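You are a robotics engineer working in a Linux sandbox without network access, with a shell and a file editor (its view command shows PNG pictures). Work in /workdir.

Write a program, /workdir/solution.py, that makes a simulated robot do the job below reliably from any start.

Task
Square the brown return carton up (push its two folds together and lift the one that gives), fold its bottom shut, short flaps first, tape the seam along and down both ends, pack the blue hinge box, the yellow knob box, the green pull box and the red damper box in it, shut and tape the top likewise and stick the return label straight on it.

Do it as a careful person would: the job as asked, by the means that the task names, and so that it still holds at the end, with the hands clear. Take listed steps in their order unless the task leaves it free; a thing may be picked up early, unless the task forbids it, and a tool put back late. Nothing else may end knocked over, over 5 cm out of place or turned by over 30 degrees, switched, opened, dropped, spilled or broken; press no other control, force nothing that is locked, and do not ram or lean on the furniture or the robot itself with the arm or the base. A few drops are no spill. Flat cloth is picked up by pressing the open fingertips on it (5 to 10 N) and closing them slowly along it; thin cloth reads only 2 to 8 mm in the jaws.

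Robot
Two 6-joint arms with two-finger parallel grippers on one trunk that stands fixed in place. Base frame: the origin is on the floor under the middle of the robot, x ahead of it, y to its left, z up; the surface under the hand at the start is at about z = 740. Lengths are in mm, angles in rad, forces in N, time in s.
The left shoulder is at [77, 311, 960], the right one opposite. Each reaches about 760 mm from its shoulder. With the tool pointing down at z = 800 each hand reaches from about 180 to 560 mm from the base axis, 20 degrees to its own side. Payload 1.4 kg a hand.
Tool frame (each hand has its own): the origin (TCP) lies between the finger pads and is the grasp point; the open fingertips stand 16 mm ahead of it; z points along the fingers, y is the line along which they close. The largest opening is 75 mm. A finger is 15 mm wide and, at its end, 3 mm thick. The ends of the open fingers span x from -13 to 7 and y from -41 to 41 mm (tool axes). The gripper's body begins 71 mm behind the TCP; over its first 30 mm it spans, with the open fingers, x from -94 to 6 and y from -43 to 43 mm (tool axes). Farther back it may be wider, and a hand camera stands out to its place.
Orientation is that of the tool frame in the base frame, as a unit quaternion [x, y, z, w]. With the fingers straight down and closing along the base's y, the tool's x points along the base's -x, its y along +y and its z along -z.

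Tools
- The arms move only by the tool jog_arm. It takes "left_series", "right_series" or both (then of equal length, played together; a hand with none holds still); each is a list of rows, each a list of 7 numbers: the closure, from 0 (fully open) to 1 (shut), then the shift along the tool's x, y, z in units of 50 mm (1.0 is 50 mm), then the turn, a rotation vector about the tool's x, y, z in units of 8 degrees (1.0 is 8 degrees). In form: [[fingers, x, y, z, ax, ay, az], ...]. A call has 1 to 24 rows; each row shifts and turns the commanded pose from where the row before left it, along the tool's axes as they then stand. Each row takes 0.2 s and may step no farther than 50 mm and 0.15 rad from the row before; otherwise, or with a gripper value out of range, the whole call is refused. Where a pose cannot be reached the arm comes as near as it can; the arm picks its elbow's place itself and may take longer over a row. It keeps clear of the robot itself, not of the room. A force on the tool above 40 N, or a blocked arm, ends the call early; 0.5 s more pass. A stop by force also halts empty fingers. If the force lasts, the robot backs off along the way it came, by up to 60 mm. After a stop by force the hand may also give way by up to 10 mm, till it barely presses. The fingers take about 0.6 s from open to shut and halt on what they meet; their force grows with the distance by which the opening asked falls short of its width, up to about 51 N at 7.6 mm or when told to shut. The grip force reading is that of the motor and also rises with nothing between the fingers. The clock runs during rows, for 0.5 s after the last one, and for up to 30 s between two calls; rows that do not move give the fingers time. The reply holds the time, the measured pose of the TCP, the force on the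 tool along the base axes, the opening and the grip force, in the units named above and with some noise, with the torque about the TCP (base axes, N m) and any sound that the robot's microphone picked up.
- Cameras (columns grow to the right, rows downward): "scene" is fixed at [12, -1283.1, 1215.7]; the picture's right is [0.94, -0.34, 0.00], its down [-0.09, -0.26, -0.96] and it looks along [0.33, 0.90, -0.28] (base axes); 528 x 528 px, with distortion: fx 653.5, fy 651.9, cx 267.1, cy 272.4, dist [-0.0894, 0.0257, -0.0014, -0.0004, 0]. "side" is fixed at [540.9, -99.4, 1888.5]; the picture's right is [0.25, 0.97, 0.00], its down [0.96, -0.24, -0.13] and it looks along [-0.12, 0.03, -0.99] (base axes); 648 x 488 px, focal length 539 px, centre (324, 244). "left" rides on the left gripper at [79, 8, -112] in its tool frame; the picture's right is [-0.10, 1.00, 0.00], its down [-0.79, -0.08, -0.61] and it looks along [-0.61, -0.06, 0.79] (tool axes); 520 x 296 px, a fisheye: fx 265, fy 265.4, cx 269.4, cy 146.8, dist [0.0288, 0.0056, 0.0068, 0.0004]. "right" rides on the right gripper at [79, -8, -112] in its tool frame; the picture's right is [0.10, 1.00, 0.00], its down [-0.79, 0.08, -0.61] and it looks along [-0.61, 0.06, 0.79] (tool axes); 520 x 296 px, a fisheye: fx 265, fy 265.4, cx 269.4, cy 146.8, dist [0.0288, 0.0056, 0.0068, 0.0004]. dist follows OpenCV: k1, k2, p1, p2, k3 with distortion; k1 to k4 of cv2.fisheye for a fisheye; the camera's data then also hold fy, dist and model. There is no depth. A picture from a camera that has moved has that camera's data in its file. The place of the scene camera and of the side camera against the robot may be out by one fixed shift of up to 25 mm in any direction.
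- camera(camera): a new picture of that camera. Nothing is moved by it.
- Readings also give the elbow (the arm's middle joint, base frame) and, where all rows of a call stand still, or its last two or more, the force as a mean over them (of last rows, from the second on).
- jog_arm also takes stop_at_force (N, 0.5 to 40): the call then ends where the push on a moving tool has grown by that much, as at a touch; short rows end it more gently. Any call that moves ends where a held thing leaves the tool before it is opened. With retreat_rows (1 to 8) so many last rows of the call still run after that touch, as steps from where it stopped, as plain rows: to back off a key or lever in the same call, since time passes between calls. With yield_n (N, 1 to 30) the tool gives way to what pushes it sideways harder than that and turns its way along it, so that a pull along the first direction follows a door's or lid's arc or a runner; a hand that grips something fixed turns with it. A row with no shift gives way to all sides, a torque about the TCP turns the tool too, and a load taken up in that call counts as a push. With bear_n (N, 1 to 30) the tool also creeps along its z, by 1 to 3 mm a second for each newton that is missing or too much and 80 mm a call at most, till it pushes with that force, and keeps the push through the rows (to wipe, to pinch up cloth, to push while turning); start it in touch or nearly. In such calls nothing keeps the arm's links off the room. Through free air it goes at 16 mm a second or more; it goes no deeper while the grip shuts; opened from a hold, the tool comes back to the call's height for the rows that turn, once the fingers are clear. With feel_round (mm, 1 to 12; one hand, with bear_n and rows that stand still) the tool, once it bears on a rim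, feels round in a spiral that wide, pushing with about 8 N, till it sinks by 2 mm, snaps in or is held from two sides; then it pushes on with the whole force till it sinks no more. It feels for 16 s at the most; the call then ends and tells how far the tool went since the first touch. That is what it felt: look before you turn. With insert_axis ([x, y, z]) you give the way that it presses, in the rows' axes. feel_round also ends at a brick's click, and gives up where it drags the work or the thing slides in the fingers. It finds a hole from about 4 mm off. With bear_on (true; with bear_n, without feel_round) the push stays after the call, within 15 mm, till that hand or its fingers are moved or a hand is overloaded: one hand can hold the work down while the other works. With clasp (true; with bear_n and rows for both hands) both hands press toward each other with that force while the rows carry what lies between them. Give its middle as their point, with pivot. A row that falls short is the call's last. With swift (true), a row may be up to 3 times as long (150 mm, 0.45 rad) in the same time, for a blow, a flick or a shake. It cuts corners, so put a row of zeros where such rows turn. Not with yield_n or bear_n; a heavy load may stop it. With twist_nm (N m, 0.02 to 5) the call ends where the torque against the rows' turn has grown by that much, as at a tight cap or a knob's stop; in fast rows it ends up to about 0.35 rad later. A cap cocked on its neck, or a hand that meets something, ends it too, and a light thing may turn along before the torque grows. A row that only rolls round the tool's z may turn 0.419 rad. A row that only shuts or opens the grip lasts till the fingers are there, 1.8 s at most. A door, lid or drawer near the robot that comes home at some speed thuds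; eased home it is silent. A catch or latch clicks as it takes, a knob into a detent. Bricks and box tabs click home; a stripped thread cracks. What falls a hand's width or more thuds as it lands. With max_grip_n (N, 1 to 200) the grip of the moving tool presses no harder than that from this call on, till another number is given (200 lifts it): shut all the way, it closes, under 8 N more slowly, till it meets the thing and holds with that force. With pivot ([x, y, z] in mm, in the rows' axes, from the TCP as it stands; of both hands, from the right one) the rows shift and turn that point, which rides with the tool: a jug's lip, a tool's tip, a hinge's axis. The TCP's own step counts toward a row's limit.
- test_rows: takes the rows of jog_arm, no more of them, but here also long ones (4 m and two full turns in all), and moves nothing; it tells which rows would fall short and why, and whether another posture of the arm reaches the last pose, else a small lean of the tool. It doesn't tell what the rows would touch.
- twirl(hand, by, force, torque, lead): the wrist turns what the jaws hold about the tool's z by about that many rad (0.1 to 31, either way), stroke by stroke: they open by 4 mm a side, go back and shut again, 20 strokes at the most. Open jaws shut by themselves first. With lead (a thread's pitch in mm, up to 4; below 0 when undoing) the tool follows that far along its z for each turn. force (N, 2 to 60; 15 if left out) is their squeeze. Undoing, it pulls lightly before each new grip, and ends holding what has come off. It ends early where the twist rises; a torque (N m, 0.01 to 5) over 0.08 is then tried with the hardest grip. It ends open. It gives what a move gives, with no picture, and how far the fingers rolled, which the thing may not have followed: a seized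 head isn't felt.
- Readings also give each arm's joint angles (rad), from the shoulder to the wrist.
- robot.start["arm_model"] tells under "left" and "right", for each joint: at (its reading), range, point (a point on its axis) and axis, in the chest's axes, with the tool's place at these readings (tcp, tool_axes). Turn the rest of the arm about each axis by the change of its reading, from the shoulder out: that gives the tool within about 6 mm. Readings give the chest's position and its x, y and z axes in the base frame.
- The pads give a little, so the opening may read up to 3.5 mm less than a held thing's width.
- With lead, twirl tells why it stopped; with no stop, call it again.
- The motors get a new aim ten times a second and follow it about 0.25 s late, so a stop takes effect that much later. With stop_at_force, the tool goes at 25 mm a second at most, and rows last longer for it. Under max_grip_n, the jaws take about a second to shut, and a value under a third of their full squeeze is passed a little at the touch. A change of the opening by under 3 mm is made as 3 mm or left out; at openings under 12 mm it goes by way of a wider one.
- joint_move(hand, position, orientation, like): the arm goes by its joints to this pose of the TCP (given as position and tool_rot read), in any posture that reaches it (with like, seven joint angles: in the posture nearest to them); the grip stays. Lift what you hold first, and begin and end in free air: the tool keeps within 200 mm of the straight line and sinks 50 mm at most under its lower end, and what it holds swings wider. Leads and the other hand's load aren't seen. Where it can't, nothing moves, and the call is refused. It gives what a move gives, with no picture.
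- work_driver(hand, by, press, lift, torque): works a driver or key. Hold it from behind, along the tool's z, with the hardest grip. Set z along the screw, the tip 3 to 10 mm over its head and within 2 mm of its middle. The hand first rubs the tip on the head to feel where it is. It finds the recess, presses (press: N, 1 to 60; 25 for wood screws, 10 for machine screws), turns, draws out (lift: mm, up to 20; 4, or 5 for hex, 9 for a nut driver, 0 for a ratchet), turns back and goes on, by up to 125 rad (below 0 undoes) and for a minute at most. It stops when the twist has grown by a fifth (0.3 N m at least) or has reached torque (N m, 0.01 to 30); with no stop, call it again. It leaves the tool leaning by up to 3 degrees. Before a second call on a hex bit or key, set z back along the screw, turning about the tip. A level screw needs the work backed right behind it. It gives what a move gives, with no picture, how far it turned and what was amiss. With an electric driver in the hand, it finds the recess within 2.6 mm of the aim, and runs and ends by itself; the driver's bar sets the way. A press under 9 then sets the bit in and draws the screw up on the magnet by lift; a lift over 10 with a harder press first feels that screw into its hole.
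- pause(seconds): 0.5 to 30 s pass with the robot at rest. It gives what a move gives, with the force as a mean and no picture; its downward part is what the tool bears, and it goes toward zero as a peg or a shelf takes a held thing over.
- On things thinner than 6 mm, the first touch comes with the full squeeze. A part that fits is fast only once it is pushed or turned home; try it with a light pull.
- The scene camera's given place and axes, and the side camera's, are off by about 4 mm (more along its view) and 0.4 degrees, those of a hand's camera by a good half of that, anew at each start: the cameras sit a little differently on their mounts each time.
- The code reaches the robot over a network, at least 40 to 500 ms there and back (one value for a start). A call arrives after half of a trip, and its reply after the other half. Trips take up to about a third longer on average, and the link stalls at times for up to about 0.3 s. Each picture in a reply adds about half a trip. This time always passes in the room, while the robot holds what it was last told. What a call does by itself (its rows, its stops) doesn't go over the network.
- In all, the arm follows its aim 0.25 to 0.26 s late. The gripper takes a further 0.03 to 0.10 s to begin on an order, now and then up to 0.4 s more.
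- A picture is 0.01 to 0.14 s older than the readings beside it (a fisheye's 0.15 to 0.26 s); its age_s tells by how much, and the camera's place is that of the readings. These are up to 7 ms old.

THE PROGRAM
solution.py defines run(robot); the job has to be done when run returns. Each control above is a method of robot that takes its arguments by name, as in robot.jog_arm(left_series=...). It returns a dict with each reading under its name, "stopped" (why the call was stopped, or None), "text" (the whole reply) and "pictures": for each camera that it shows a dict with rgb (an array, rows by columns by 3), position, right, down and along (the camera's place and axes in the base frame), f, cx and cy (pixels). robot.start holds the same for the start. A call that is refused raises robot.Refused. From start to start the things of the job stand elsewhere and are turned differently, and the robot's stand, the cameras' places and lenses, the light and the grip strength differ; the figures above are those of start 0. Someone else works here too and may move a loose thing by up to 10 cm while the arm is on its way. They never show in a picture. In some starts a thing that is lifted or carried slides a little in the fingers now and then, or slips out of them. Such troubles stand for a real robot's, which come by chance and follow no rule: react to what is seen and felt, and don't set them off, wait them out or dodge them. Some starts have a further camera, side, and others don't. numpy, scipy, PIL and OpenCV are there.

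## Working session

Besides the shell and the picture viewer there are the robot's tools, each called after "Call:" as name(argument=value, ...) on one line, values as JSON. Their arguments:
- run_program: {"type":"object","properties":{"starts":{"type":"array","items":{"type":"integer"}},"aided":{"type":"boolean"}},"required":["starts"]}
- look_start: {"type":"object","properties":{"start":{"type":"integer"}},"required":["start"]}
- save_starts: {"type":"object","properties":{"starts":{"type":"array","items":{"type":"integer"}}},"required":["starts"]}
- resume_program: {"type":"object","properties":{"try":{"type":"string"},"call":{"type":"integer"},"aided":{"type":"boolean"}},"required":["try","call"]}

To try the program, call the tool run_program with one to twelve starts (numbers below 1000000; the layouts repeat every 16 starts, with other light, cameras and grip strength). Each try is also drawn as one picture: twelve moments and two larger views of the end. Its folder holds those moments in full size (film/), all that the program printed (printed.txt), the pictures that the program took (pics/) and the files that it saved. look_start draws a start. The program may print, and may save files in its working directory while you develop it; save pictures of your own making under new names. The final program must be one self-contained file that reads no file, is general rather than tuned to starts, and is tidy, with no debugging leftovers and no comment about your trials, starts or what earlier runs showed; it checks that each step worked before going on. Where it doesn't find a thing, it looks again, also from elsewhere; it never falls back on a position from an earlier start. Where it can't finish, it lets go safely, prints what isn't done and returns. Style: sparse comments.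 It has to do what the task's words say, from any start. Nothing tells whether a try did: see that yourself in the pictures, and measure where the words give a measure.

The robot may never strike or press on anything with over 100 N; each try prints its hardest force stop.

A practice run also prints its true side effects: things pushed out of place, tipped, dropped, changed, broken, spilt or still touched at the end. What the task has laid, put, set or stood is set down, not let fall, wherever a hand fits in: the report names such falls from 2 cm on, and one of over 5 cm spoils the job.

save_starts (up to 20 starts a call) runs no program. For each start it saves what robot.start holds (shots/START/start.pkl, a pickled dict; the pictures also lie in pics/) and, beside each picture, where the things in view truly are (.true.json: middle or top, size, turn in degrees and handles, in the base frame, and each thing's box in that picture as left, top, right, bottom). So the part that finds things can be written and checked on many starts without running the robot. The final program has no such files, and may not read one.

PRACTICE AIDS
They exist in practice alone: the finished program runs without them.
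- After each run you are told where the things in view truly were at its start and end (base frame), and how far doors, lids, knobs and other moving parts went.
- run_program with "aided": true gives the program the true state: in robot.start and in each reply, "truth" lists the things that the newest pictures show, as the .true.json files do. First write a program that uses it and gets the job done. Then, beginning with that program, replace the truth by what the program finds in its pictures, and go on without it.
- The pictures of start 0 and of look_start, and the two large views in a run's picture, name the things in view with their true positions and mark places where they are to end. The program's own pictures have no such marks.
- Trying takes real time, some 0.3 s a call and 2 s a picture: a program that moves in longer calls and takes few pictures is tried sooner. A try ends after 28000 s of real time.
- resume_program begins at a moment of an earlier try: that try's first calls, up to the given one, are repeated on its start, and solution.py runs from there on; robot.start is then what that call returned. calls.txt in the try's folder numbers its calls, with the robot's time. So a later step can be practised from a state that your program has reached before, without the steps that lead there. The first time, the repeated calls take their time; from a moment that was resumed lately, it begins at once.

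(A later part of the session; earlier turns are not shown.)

View /workdir/runs/122_start97/film.png

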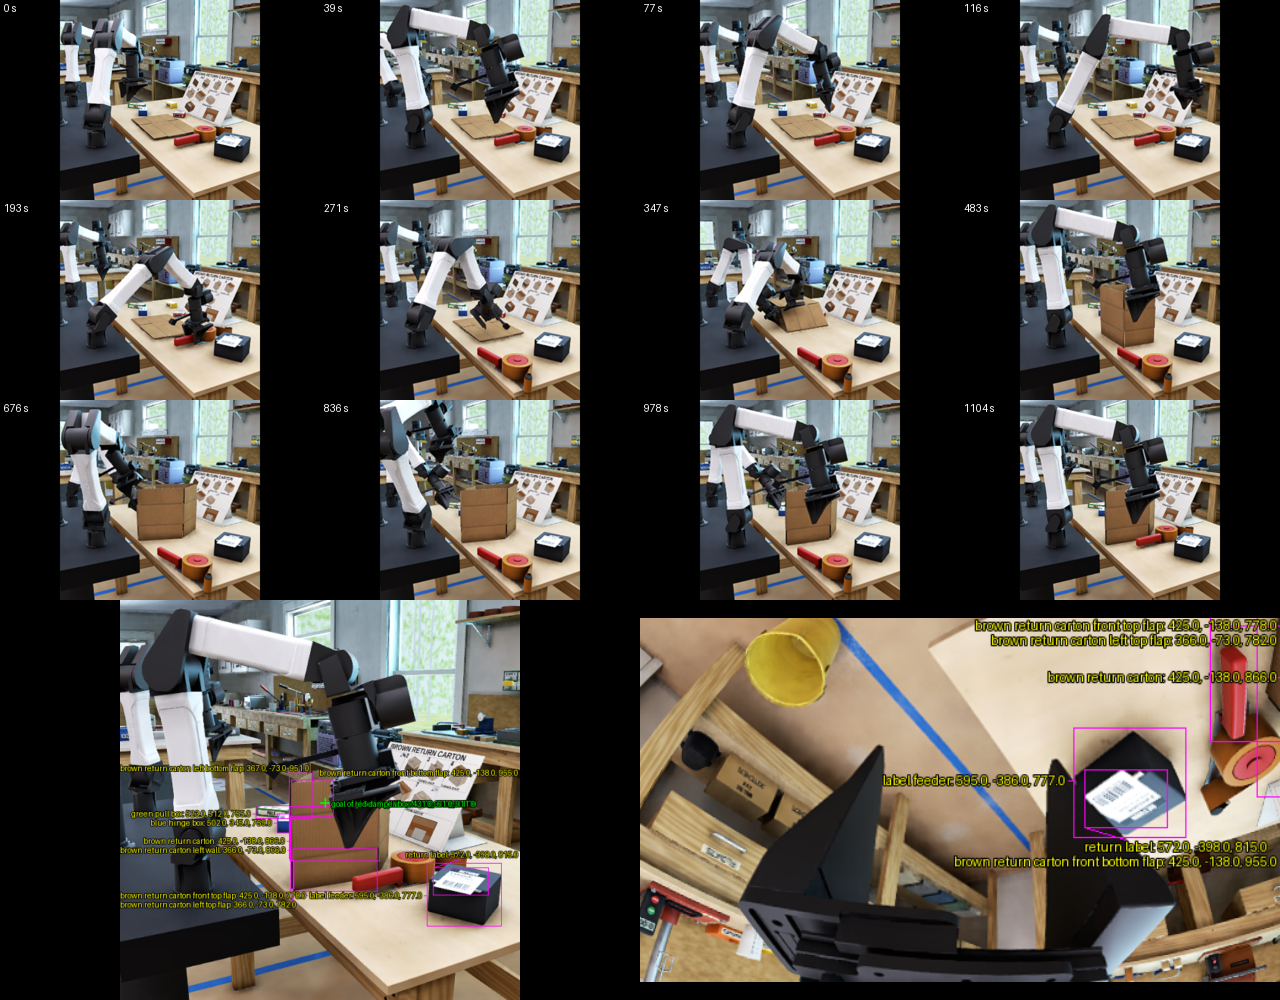

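View /workdir/runs/122_start100/film.png

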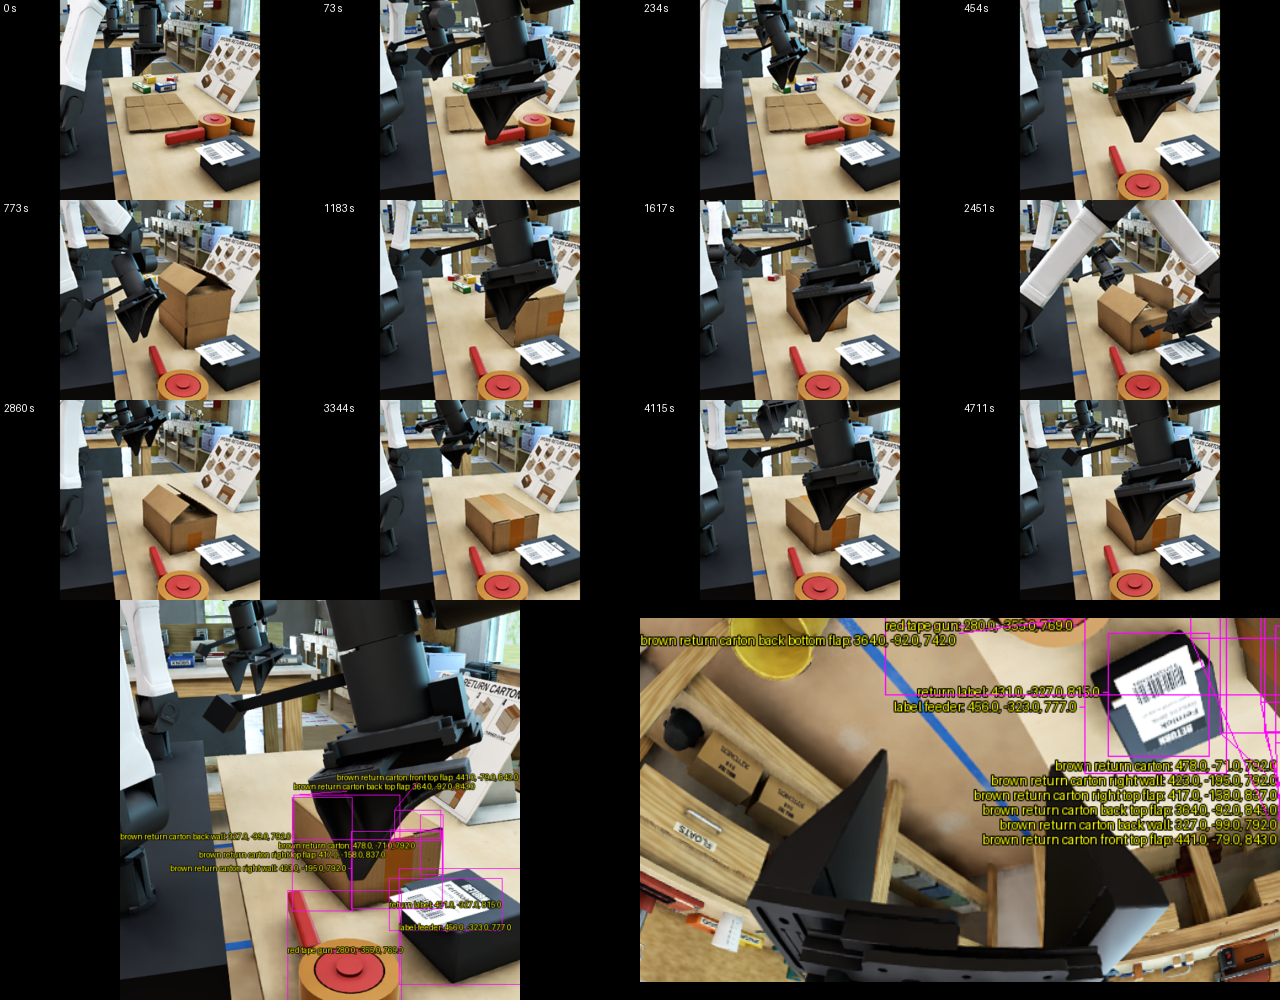

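```bash
cd /workdir; cat src/m_work.py; cat aid.py; cat sol_aid.py | tail -20
```

```text
    # the whole job

    def steps(self):
        """Each step's name, its work and, unless the work checks itself, a test of the result."""
        def closing(end, height):
            return [(f'fold the {end} short flaps', lambda: self.fold_short(height), lambda: self.shorts.min() > 35),
                    (f'fold the {end} long flaps', lambda: self.fold_long(height), lambda: self.longs.min() > 45),
                    (f'tape the {end}', lambda: self.tape(height),
                     lambda: self.stance == Stance(height, *SHUT) and self.tape_shown(height) > .75)]

        return [('find the things', self.survey),
                ('lay the tape gun ready', self.park_gun),
                ('square the carton', lambda: self.handle(self.left, 'carton', self.square),
                 lambda: self.stance and abs(self.shear) < 15),
                ('stand it bottom up', lambda: self.stand_up(LEGS, self.tape_spot), lambda: not self.stance.lying),
                *closing('bottom', LEGS),
                ('lay the boxes ready', lambda: self.make_room(PACK_SPOT.block((-100, -130, 0), (100, 170, 1)), True)),
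                ('tip the carton over', self.tip_over, lambda: self.stance.lying),
                ('stand it on its bottom', lambda: self.stand_up(BASE, PACK_SPOT), lambda: not self.stance.lying),
                *[(f'pack the {name} box', partial(self.pack, name)) for name in SLOTS],
                *closing('top', BASE),
                ('slide the carton aside', self.last_stand),
                ('put the tape gun back', self.return_gun, self.gun_is_back),
                ('stick the label on', self.stick_label),
                ('take the hands away', lambda: self.rest(*self.arms))]

    def let_go(self):
        """Sets down what the hands hold and draws them clear."""
        for arm in self.arms:
            with suppress(Trouble):
                if arm.adrift:
                    arm.rebase()
                    self.resync(arm)
                if not arm.weight or arm.opening < 3:
                    arm.hold()
                    self.grip(arm, min(arm.closure, max(1 - (arm.opening + 15) / OPENING, 0)))
                ways = [arm.aim.push(NONE).back(back).by(up * Z) for back, up in ((50, 15), (25, 45), (0, 70))]
                self.go(arm, choose(ways, lambda aim: self.ease(arm, [aim], None, ['carton'], None), 10, -20, 'to draw back'), step=12)
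        if self.right.weight:
            with suppress(Trouble):
                self.travel(self.left, ALOFT)
        for arm in self.arms:
            with suppress(Trouble):
                if arm.weight:
                    self.put_back()
        for arm in self.arms[::-1]:
            with suppress(Trouble):
                self.rest(arm)

    def attempt(self, work, done=None):
        for _ in range(4):
            reason = 'the result does not hold'
            try:
                work()
                if done is None:
                    return
            except (Trouble, ValueError, IndexError) as trouble:
                self.note('TROUBLE', trouble, [f.name for f in __import__('traceback').extract_tb(trouble.__traceback__)][1:7])
                reason = trouble
                self.let_go()
                if self.stance:
                    self.find_carton(self.stance)
            if done and done():
                return
            self.note('AGAIN', reason)
        raise Trouble(reason)

    def work(self):
        steps = self.steps()
        for i, (_, *step) in enumerate(steps):
            try:
                self.attempt(*step)
            except Exception as trouble:
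                print(f'Stopped: {trouble}. Not done: {", ".join(step[0] for step in steps[i:])}.')
                self.stance = None
                with suppress(Trouble):
                    if self.gun_home and norm(self.places['gun'].p - self.gun_home.p) > 20:
                        self.attempt(self.return_gun)
                self.let_go()
                return
        print('The carton is packed, taped and labelled.')


def run(robot):
    Job(robot).work()
from dev import *
STEPS='survey parked square stood short long taped cleared tipped open blue yellow green red short2 long2 taped2 freed gun label rest'.split()
class Aid(Dev,Job):
    def work(s,first='survey',last=None):
        for n,(_,*f) in list(zip(STEPS,s.steps()))[STEPS.index(first):STEPS.index(last)+1 if last else None]:
            s.attempt(*f)
            if n=='survey': s.align()
            s.save(n)
import sys; sys.path.insert(0,'/workdir')
from aid import *
def main(b): b.take(b.robot.start); b.work()
def run(robot): guard(Aid(robot),main)
```

```bash
cd /workdir; cat src/h_job.py
```

```text
# ---------------------------------------------------------------- the job

LOW_TIP, PIN_TIP = vec(0, -39, 16), vec(0, -3, 15)
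# Where each box goes in the carton, and by what angle the hand leans in to clear the wall there.
SLOTS = {'blue': (33, 12, 9, 10), 'yellow': (34, 12, 47, 10), 'green': (-31, 12, 7, -6), 'red': (-31, 12, 37, -6)}
LEG, END = 58, HALF_L + ROLLER_RADIUS
ALOFT = Aim(vec(330, 560, 1150), down(35, 50))
TAPE_SPOTS = [place(433, y, TABLE, yaw) for y, yaw in ((-85, 5), (-75, 6), (-65, 7), (-55, 7.5))]
PACK_SPOT = place(412, 30, TABLE, 7)


class Job(Eyes):
    stance = gun_home = None
    packed, labelled, pin_height = frozenset(), False, 5

    def press(self, arm, aim, force):
        """Comes down on aim and tells the height at which it bears."""
        self.go(arm, aim, aim.push(-force * Z), step=4)
        return arm.pose(aim.at)[2]

    # laying the flat carton ready

    def flat_room(self, poses, *skip, beside=0):
        """The room round the flat carton at each x, y and yaw of its middle, with some more beside its left fold."""
        face = vec(*product(np.linspace(-186 - beside, 186, 13), np.linspace(-127, 127, 8), [6]))
        points = np.array([place(x, y, TABLE, yaw)(face) for x, y, yaw in poses])
        return np.min([distance(points, block).min(1) for block in self.blocks('carton', *skip)]
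                      + [self.inside_table(points.mean(1)) - 80], 0)

    def flat_merit(self, pose, *skip):
        """Above 0 where the carton can be squared; larger is better."""
        x, y, yaw = pose
        middle = place(x, y, TABLE, yaw)
        flat = Place(middle(-75, 0, 0), middle.R)
        merit = min(520 - x, y + 60, 150 - y, 2 * (15 - abs(yaw + 90)), self.flat_room(vec(pose), *skip, beside=50)[0] + 6,
                    self.inside_table(flat(0, -127, 0)) - 20)
        if merit < -15:
            return merit - 100
        return min(merit, self.ease(self.right, [self.lifter(flat, 0, 0).by(30 * flat.R[:, 0])], 0, ['carton', 'table', *skip]) + 5,
                   self.ease(self.left, [self.pin(flat, -142, 0), self.pin(flat, -119, 0, 25)], 1, ['carton', 'table', *skip]))

    def drag(self, start, end, gape):
        """Slides the flat carton with a fingertip of each hand pressed on it."""
        spots = [place(x, y, TABLE + 9, yaw) for x, y, yaw in ramp(start, start, end, step=(8, 8, 3))]

        def touches(arm, x, y, swing, some=slice(None)):
            lean = np.interp(max(norm((spot(x, y, 0) - arm.base)[:2]) for spot in (spots[0], spots[-1])), (420, 660), (0, 45))
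            return [Aim(spot(x, y, 0), down(heading(spot(x, y, 0) - arm.base) + swing * arm.sign, lean), vec(4, 0, 16))
                    for spot in spots[some]]

        def rate(option):
            paths = {arm: touches(arm, sign * option[0], sign * option[1], option[2], slice(None, None, max(len(spots) // 3, 1)))
                     for arm, sign in zip(self.arms, (1, -1))}
            uncrossed = min(a.point[1] - b.point[1] for a, b in zip(*paths.values()))
            return min(uncrossed, *[self.ease(arm, [a], 1, ['carton', 'table'], [b]) for arm in self.arms
                                    for a, b in zip(paths[arm], paths[self.other(arm)])])

        spreads = [x for x in (-150, 150, -110, 110, -60, 60) if abs(x) <= max(60, 15 + 150 * cos(gape))]
        x, y, swing = choose(product(spreads, (0, 80, -80, 100), (0, -30)), rate, 25, 5, 'to slide the carton')
        paths = {arm: touches(arm, sign * x, sign * y, swing) for arm, sign in zip(self.arms, (1, -1))}
        self.rest(self.right)
        for arm, path in paths.items():
            self.travel(arm, path[0].by((40 + 150 * sin(gape)) * Z), 1)
        self.move({arm: [path[0].by(4 * Z), path[0].push(-5 * Z)] for arm, path in paths.items()}, step=12)
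        self.move({arm: [b.push(2.5 * unit(b.point - a.point) - 5 * Z) for a, b in zip(path, path[1:])] for arm, path in paths.items()})
        self.note('drag', I(start), I(end), x, y, swing); self.st('dragged', *self.arms)
        self.move({arm: [path[-1].push(-5 * Z), path[-1], path[-1].by((50 + gape) * Z)] for arm, path in paths.items()}, step=15)
        self.carton = place(*end[:2], TABLE, end[2] + 90)
        self.enter('carton', place(*self.carton(0, 75, 0), end[2]))

    def find_flat(self):
        """The unsquared carton's place, and by what angle it gapes if it has been lifted before."""
        if not self.stance:
            return self.find('carton', *self.arms), 0
        self.find_carton(SPRUNG)
        return place(*self.carton(0, -75 * sin(self.shear), 0), self.carton.yaw - 90), 90 + self.shear

    def lay_ready(self):
        """Slides the flat carton to where both hands can work on it."""
        for tries in range(8):
            flat, gape = self.find_flat()
            now = vec(*flat(75, 0, 0)[:2], wrap(flat.yaw + 90) - 90)
            if self.flat_merit(now) > -2 * tries:
                return flat, gape
            goals = sorted(product(range(425, 510, 10), range(-40, 145, 10), range(-99, -80, 3)),
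                           key=lambda goal: norm(goal - now) + 4 * abs(goal[2] + 90))
            goal = choose(goals, self.flat_merit, 15, -np.inf, 'to square the carton')
            if self.flat_merit(goal) < 5:
                goal = choose(sorted(goals, key=lambda goal: goal[1]), lambda goal: self.flat_merit(goal, *BOXES), 12, 0,
                              'to square the carton')
                self.make_room(place(*goal[:2], TABLE, goal[2]).block((-250, -145, 0), (200, 145, 1)))
            nodes = np.vstack([now, goal, (now + goal) / 2 + self.random.uniform(-1, 1, (150, 3)) * (90, 120, abs(now - goal)[2] / 2 + 5)])
            for skip in ((), BOXES):
                need = min(8, *self.flat_room(nodes[:2], *skip)) - 3
                path = shortest(nodes, vec(.1, .1, .35), lambda poses: self.flat_room(poses, *skip) > need)
                if path is not None:
                    break
            else:
                raise Trouble('there is no way to slide the carton')
            self.drag(now, now + (path[1] - now) * min(1, 45 / (abs(path[1] - now)[2] + 1)), gape)
        raise Trouble('the flat carton does not slide into place')

    # squaring

    @staticmethod
    def pin(flat, y, z, lean=0):
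        return Aim(flat(0, y, z), flat.R @ turn(Y, -lean) @ down(0, 0, 35), PIN_TIP)

    @staticmethod
    def lifter(flat, angle, off=3, force=2):
        wall = Place(flat(110, -105, 0), flat.R @ turn(Y, -angle))
        return Aim(wall(np.interp(angle, (0, 50), (140, 128)), 0, -off), flat.R @ down(90, 0, 42), LOW_TIP,
                   force * wall.R[:, 2] - max(cos(angle), 0) * flat.R[:, 0])

    def pin_flat(self, flat, gape):
        """Sets the left fingertips on the ledge of the lower bottom flap."""
        left = self.left
        self.travel(left, self.pin(flat, -142, 40), 1)
        if not gape:
            self.check_stayed('carton', *self.arms)
        self.go(left, self.pin(flat, -142, 10), step=15)
        floor = self.press(left, self.pin(flat, -142, 0), 2) - TABLE
        pressed = self.press(left, self.pin(flat, -142, 0), 8)
        y, z = (-113, floor + 10) if gape > 14 else (-119, floor + self.pin_height)
        self.go(left, self.pin(flat, -142, 0), self.pin(flat, -142, z + 4), self.pin(flat, -136, z), step=3)
        self.settle(left)
        self.go(left, self.pin(flat, y, z), step=3)
        self.note('pin free', left.pose(PIN_TIP)[2] - TABLE - floor)
        ledge = self.press(left, self.pin(flat, y, floor + 3), 8) - pressed
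        self.note('ledge', ledge)
        if abs(ledge - 3) > 1.8:
            self.pin_height += 1.2 * np.sign(3 - ledge)
            self.go(left, self.pin(flat, y, z), self.pin(flat, -142, 70), step=12)
            raise Miss('the ledge was missed')

    def get_under(self, flat, gape):
        """Pins the carton and slides a right finger under its right fold; tells where the carton then lies."""
        right = self.right
        under = (self.lifter(flat, gape, 15) if gape > 14 else self.lifter(flat, 0, 0)).push(NONE).by(4 * flat.R[:, 1])
        outside = under.by((45 if gape > 14 else 26) * flat.R[:, 0])
        self.travel(right, outside.by(60 * Z), 0)
        self.pin_flat(flat, gape)
        self.go(right, outside.by(12 * Z), step=20)
        if gape > 14:
            self.go(right, outside, under, step=8)
            return flat
        floor = self.press(right, outside, 2) - TABLE
        for level in floor + vec(1.5, 0, -1.5):
            self.go(right, outside.by((floor + 4) * Z), outside.by(level * Z), step=3)
            self.settle(right)
            self.go(right, under.by(level * Z), step=4)
            self.note('floor', floor, right.pose(LOW_TIP)[2] - TABLE - floor); self.st('under', right)
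            if right.pose(LOW_TIP)[2] < TABLE + floor + 2.6:  # any higher, it is between the layers
                break
        return Place(flat(0, 4, floor), flat.R)

    def lift_wall(self, flat, angles, force):
        """Goes a stretch at a time, and stops if the pinning fingertips have dropped off their flap."""
        left, right = self.arms
        pinned = left.pose(PIN_TIP)[2]
        for i in range(0, len(angles), 4):
            self.go(right, *[self.lifter(flat, a, force=force) for a in angles[i:i + 4]], step=8)
            self.note('pin', angles[i], round(left.pose(PIN_TIP)[2] - pinned, 1))
            if left.pose(PIN_TIP)[2] < pinned - 1.8:
                self.go(right, right.aim.push(NONE).by(45 * flat.R[:, 0]), step=12)
                raise Trouble('the fingertips slipped off the flap')

    def square(self):
        left, right = self.arms
        flat, gape = self.lay_ready()
        flat = self.get_under(flat, gape)
        self.stance = SPRUNG
        self.carton_lies(place(*flat.p, flat.yaw + 90), LEGS)
        self.lift_wall(flat, np.arange(max(gape - 5, 4), 105, 5), 2)
        held = left.aim.about(PIN_TIP + 6 * X)
        leaning = held._replace(R=turn(flat.R[:, 1], -25) @ held.R)
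        self.go(left, leaning, swing=4)
        self.lift_wall(flat, range(110, 136, 5), 3)
        self.tell()
        self.wait(20)
        self.go(right, *[self.lifter(flat, a, 8, 0) for a in range(135, 80, -10)], self.lifter(flat, 80, 8, 0).back(60), step=15)
        loose = leaning.push(NONE)
        self.go(left, loose, loose.by(5 * Z), loose.by(flat.R @ vec(0, -25, 20)), step=12)
        self.find_carton(Stance(LEGS, True))

    # turning the carton over

    def pinch_flap(self, length, spot):
        """Pinches the lying carton's upper flap; gives the arm and its way to tip the carton onto spot."""
        lying = self.carton
        first, last = lying((length + FLAP) / 2, 0, 0), spot(-HALF_W, 0, 0)

        def lifting(pitch, arm, slant, y):
            part, aside, lift, bend = (np.interp(pitch, (0, 20, 35, 45, 70, 80, 90), column) for column in (
                (0, .18, .4, .55, 1, 1, 1), (0, 0, 0, .1, 1, 1, 1), (0, 0, 20, 35, 35, 12, 0), (15, 8, 5, 5, 5, 0, 0)))
            R = turn(Z, lying.yaw + aside * wrap(spot.yaw - lying.yaw)) @ turn(Y, pitch)
            edge = first + lying.R @ ((last - first) @ lying.R * (part, aside, 0)) + lift * Z
            hinge = Place(edge + R @ vec(-length, y * arm.sign, 155), R @ turn(Y, bend))
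            return Aim(hinge(28 - FLAP, 0, 0), hinge.R @ turn(Z, -slant * arm.sign) @ frame(X, arm.sign * Y))

        def way(grip):
            return [lifting(0, *grip).back(70).by(-15 * Z)] + [lifting(pitch, *grip) for pitch in range(0, 91, 5)]

        grip = choose(product(self.arms[::-1], (35, 45, 25, 55), (20, 40)), lambda grip: self.ease(grip[0], way(grip), 1, ['carton']),
                      15, -8, 'to stand the carton up')
        arm, aims = grip[0], way(grip)
        self.rest(self.other(arm))
        self.travel(arm, aims[0], .2)
        self.go(arm, aims[1].by(-12 * Z), aims[1], step=10)
        self.grip(arm, 1)
        self.st('pinched', arm)
        return arm, aims

    def stand_up(self, length, spot):
        arm, aims = self.pinch_flap(length, spot)
        stances = Stance(length), Stance(length, True)
        try:
            if arm.opening < 1.5:
                raise Miss('the flap was missed')
            arm.laden = True
            self.go(arm, *aims[2:], step=14, swing=5)
            arm.laden = False
            self.grip(arm, .5)
            self.go(arm, arm.tipped(aims[-1].back(72).by(8 * Z), 22), step=14)
            self.carton_stands(spot, length, FLAP)
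        except Miss:
            self.note('MISS carton')
            arm.laden = False
            self.grip(arm, .2)
            self.go(arm, arm.aim.back(70), step=14)
            self.carton_lies(place(*(arm.pose(TIP)[:2] + (length / 2, 0)), TABLE, self.carton.yaw), length)
            self.room['carton'].append(self.carton.block((-120, -130, 0), (120, 130, length + FLAP)))
        self.find_carton(*stances)

    def clamp(self, middle, spot, gap, force, load=NONE):
        """Aims for a fingertip of each hand on the carton's two short walls."""
        return {arm: Aim(middle + spot.R[:, 1] * arm.sign * (HALF_L + gap), down(np.clip(spot.yaw, -10, 10), 12, -50 * arm.sign),
                         vec(6, -3 * arm.sign, 15), load - spot.R[:, 1] * arm.sign * force) for arm in self.arms}

    def carry(self, clamps, step):
        self.move({arm: [clamp[arm] for clamp in clamps] for arm in self.arms}, step=step)

    def close_in(self, middle, spot, force):
        for arm, aim in self.clamp(middle, spot, 35, 0).items():
            self.travel(arm, aim, 1)
        self.carry([self.clamp(middle, spot, 4, 0), self.clamp(middle, spot, 0, force)], 8)

    def tip_over(self):
        """Clamps the carton between two fingertips and lets it swing over its far edge, away from the robot."""
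        self.find_carton(Stance(LEGS, *SHUT))
        spot = self.carton
        edge = choose(range(385, 300, -10), lambda x: distance(
            spot([(x - spot.p[0] + BASE + FLAP, y, 0) for y in (-HALF_L, HALF_L)]), self.room['card'][0]).min(),
            15, -np.inf, 'to tip the carton') - spot.p[0]

        def middle(x, tilt):
            return spot(x * X + turn(Y, tilt) @ vec(-HALF_W - 48, 0, 145))

        self.close_in(middle(HALF_W, 0), spot, 7)
        self.st('clamp', *self.arms)
        self.carry([self.clamp(middle(HALF_W, tilt), spot, 0, 7) for tilt in (2, 4, 7, 10, 14, 18, 22)]
                   + [self.clamp(middle(edge, 22), spot, 0, 7)], 14)
        self.carry([self.clamp(middle(edge, tilt), spot, 0, 7, -.8 * Z) for tilt in range(24, 91, 3)], 12)
        self.carry([self.clamp(middle(edge, 90), spot, gap, 0) for gap in (0, 35)], 12)
        self.carton_lies(Place(spot(edge + (BASE + FLAP) / 2, 0, 0), spot.R), BASE)
        self.find_carton(Stance(BASE, True), Stance(LEGS, *SHUT))

    def shift(self, goal, height):
        """Slides the standing carton between two fingertips."""
        start, z, drag = self.carton, (100 if height == LEGS else 82), (.3 if height == LEGS else 1.3)
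        self.close_in(start(0, 0, z), start, 5)
        spots = [place(x, y, TABLE, yaw) for x, y, yaw in ramp(*[(*s.p[:2], s.yaw) for s in (start, goal)], step=(10, 10, 1.5))]
        self.carry([self.clamp(spot(0, 0, z), spot, 0, 5, drag * unit(goal.p - start.p)) for spot in spots], 12)
        self.follow({arm: [aim] * 4 for arm, aim in self.clamp(goal(0, 0, z), goal, 0, 5).items()}, free=True, most=3)
        self.st('shifted', *self.arms)
        self.carry([self.clamp(goal(0, 0, z), goal, gap, 0) for gap in (0, 35)], 12)
        self.carton_stands(goal, height, 2 * self.room['carton'][0][1][2] - height)

    def stand_at(self, goal, height, slack=1, suits=lambda spot: True):
        """Sees to it that the carton stands close to goal."""
        for _ in range(4):
            off = np.r_[goal.local(self.carton.p)[:2], self.carton.yaw - goal.yaw]
            self.note('off', off)
            if (np.abs(off) < slack * vec(12, 15, 2.5)).all() and suits(self.carton):
                break
            self.shift(goal, height)
            self.find_carton(Stance(height, False, [self.shorts.mean()], [self.longs.mean()]))

    # flaps

    def fold_short(self, height):
        """Bends the short flaps far enough in for them to stay level; the left one may meet the contents."""
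        self.stand_at(self.tape_spot, height, 1.5)
        rim, most = self.rim(height), {self.left: 152 if height == LEGS else 100, self.right: 152}

        def pusher(arm, angle, off=0, force=0):
            hinge = flap(rim, LEFT if arm is self.left else RIGHT, angle)
            lean, early = np.interp(angle, (0, 100, 150), (50, 35, 26)), np.interp(angle, (25, 95), (1, 0))
            R = rim.R @ turn(Y, -30 * early) @ down(-90 * arm.sign, lean) @ turn(Z, -90 * early * arm.sign)
            return Aim(hinge(CARD + off + 2 * cos(angle), 0, 60), R, TIP, -force * hinge.R[:, 0])

        for arm in self.arms:
            self.travel(arm, pusher(arm, 0, 45), 1)
        self.move({arm: [pusher(arm, 0, 8)] for arm in self.arms}, step=15)
        self.move({arm: [pusher(arm, min(a, most[arm]), 0, np.interp(a, (0, 20, 130, 150), (0, 3, 3, 5)))
                         for a in range(0, 153, 8)] for arm in self.arms}, step=12)
        self.st('short', *self.arms); self.tell()
        self.wait(25)
        self.move({arm: [pusher(arm, min(a, most[arm]), off) for a, off in ((140, 2), (110, 8), (95, 12), (95, 50))]
                   for arm in self.arms}, step=14)
        self.move({arm: [arm.tipped(arm.aim.by(50 * arm.sign * rim.R[:, 1] + 55 * Z), 10)] for arm in self.arms})
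        self.tell()
        self.find_carton(Stance(height, shorts=(90, 60, 0)))

    def long_pusher(self, arm, height, angle, y, off=0, force=0):
        hinge = flap(self.rim(height), FAR if arm is self.left else NEAR, angle)
        R = self.carton.R @ turn(Y, -5 if arm is self.left else 0) @ down(-90 * arm.sign, 45)
        return Aim(hinge(CARD + off + 4 * cos(angle), y, 58), R, TIP, -force * hinge.R[:, 0])

    def crease_long(self, height):
        """Folds the near flap and bends the far one in; each hand in turn keeps the carton in place."""
        left, right = self.arms
        rim = self.rim(height)

        def pinch(angle, moment=0):
            hinge = flap(rim, FAR, angle)
            return Aim(hinge(CARD / 2, 78, 48), hinge.R @ down(-90, 55), torque=-moment * rim.R[:, 1])

        astride = Aim(rim(HALF_W - 12, 66, -1), rim.R @ down(-90, 50), vec(6, 0, 16))
        self.travel(left, left.tipped(astride.by(rim.R @ vec(7, 20, 100)), 12), .5)
        self.travel(right, self.long_pusher(right, height, 0, -45, 45), 1)
        self.go(left, astride.by(rim.R @ vec(7, 12, 40)), astride.by(7 * rim.R[:, 0]).push(-1.5 * Z), step=12)
        left.closure = 1 - 26 / OPENING
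        self.move({left: [astride.push(-1.5 * Z)], right: [self.long_pusher(right, height, 0, -45, 2)]}, step=10)
        self.follow({left: [astride] * 4})
        self.st('astride', *self.arms); self.tell()
        angles = range(0, 91, 5)
        force = {a: np.interp(a, (0, 10, 30, 60), (0, 7, 7, 5)) for a in angles}
        self.follow({left: [astride.push(-force[a] * cos(a) * rim.R[:, 0]) for a in angles],
                     right: [self.long_pusher(right, height, a, np.interp(a, (50, 90), (-45, -10)), 0, force[a]) for a in angles]},
                    gain=.5)
        self.st('near', *self.arms); self.tell()
        self.move({left: [astride], right: [self.long_pusher(right, height, 90, -10, 0, 14)]})
        self.go(left, pinch(0), step=12)
        self.grip(left, 1)
        self.go(left, *[pinch(a, min(.45, a * .04)) for a in range(0, 71, 10)], step=8, swing=4)
        self.tell()
        self.go(left, pinch(55, .25), pinch(36), step=8, swing=4)
        self.grip(left, .7)
        self.st('rolled', left); self.tell()
        self.go(left, pinch(36).back(25).by(rim.R @ vec(0, 10, 45)), step=15)
        left.closure = 1
        self.go(left, left.tipped(self.long_pusher(left, height, 30, 65, 25).by(25 * Z), 18), self.long_pusher(left, height, 30, 45, 15))

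    def fold_long(self, height):
        """Presses the long flaps down for long enough that they stay well bent."""
        left, right = self.arms
        self.stand_at(self.tape_spot, height, 1.5)
        if self.longs.min() < 20:
            self.crease_long(height)
        else:
            self.travel(right, self.long_pusher(right, height, 30, -10, 25), 1)
            self.travel(left, self.long_pusher(left, height, 30, 45, 25), 1)
            self.go(right, *[self.long_pusher(right, height, a, -10, 0, max(a - 48, 0) / 3) for a in range(30, 91, 10)], step=8)
        self.go(left, *[self.long_pusher(left, height, a, 45, 0, np.clip((a - 40) / 4, 0, 9)) for a in range(30, 91, 10)], step=8)
        self.st('far', *self.arms); self.tell()
        self.wait(10)
        self.move({arm: [self.long_pusher(arm, height, a, y, off) for a, off in ((90, 0), (75, 0), (60, 3), (40, 25))]
                   for arm, y in ((left, 45), (right, -10))}, step=12)
        self.move({arm: [arm.tipped(arm.aim.back(50), 12)] for arm in self.arms})
        self.carton_stands(self.carton, height, 55)
        self.tell()
        self.find_carton(Stance(height, False, (90,), (52, 33, 0)))
```

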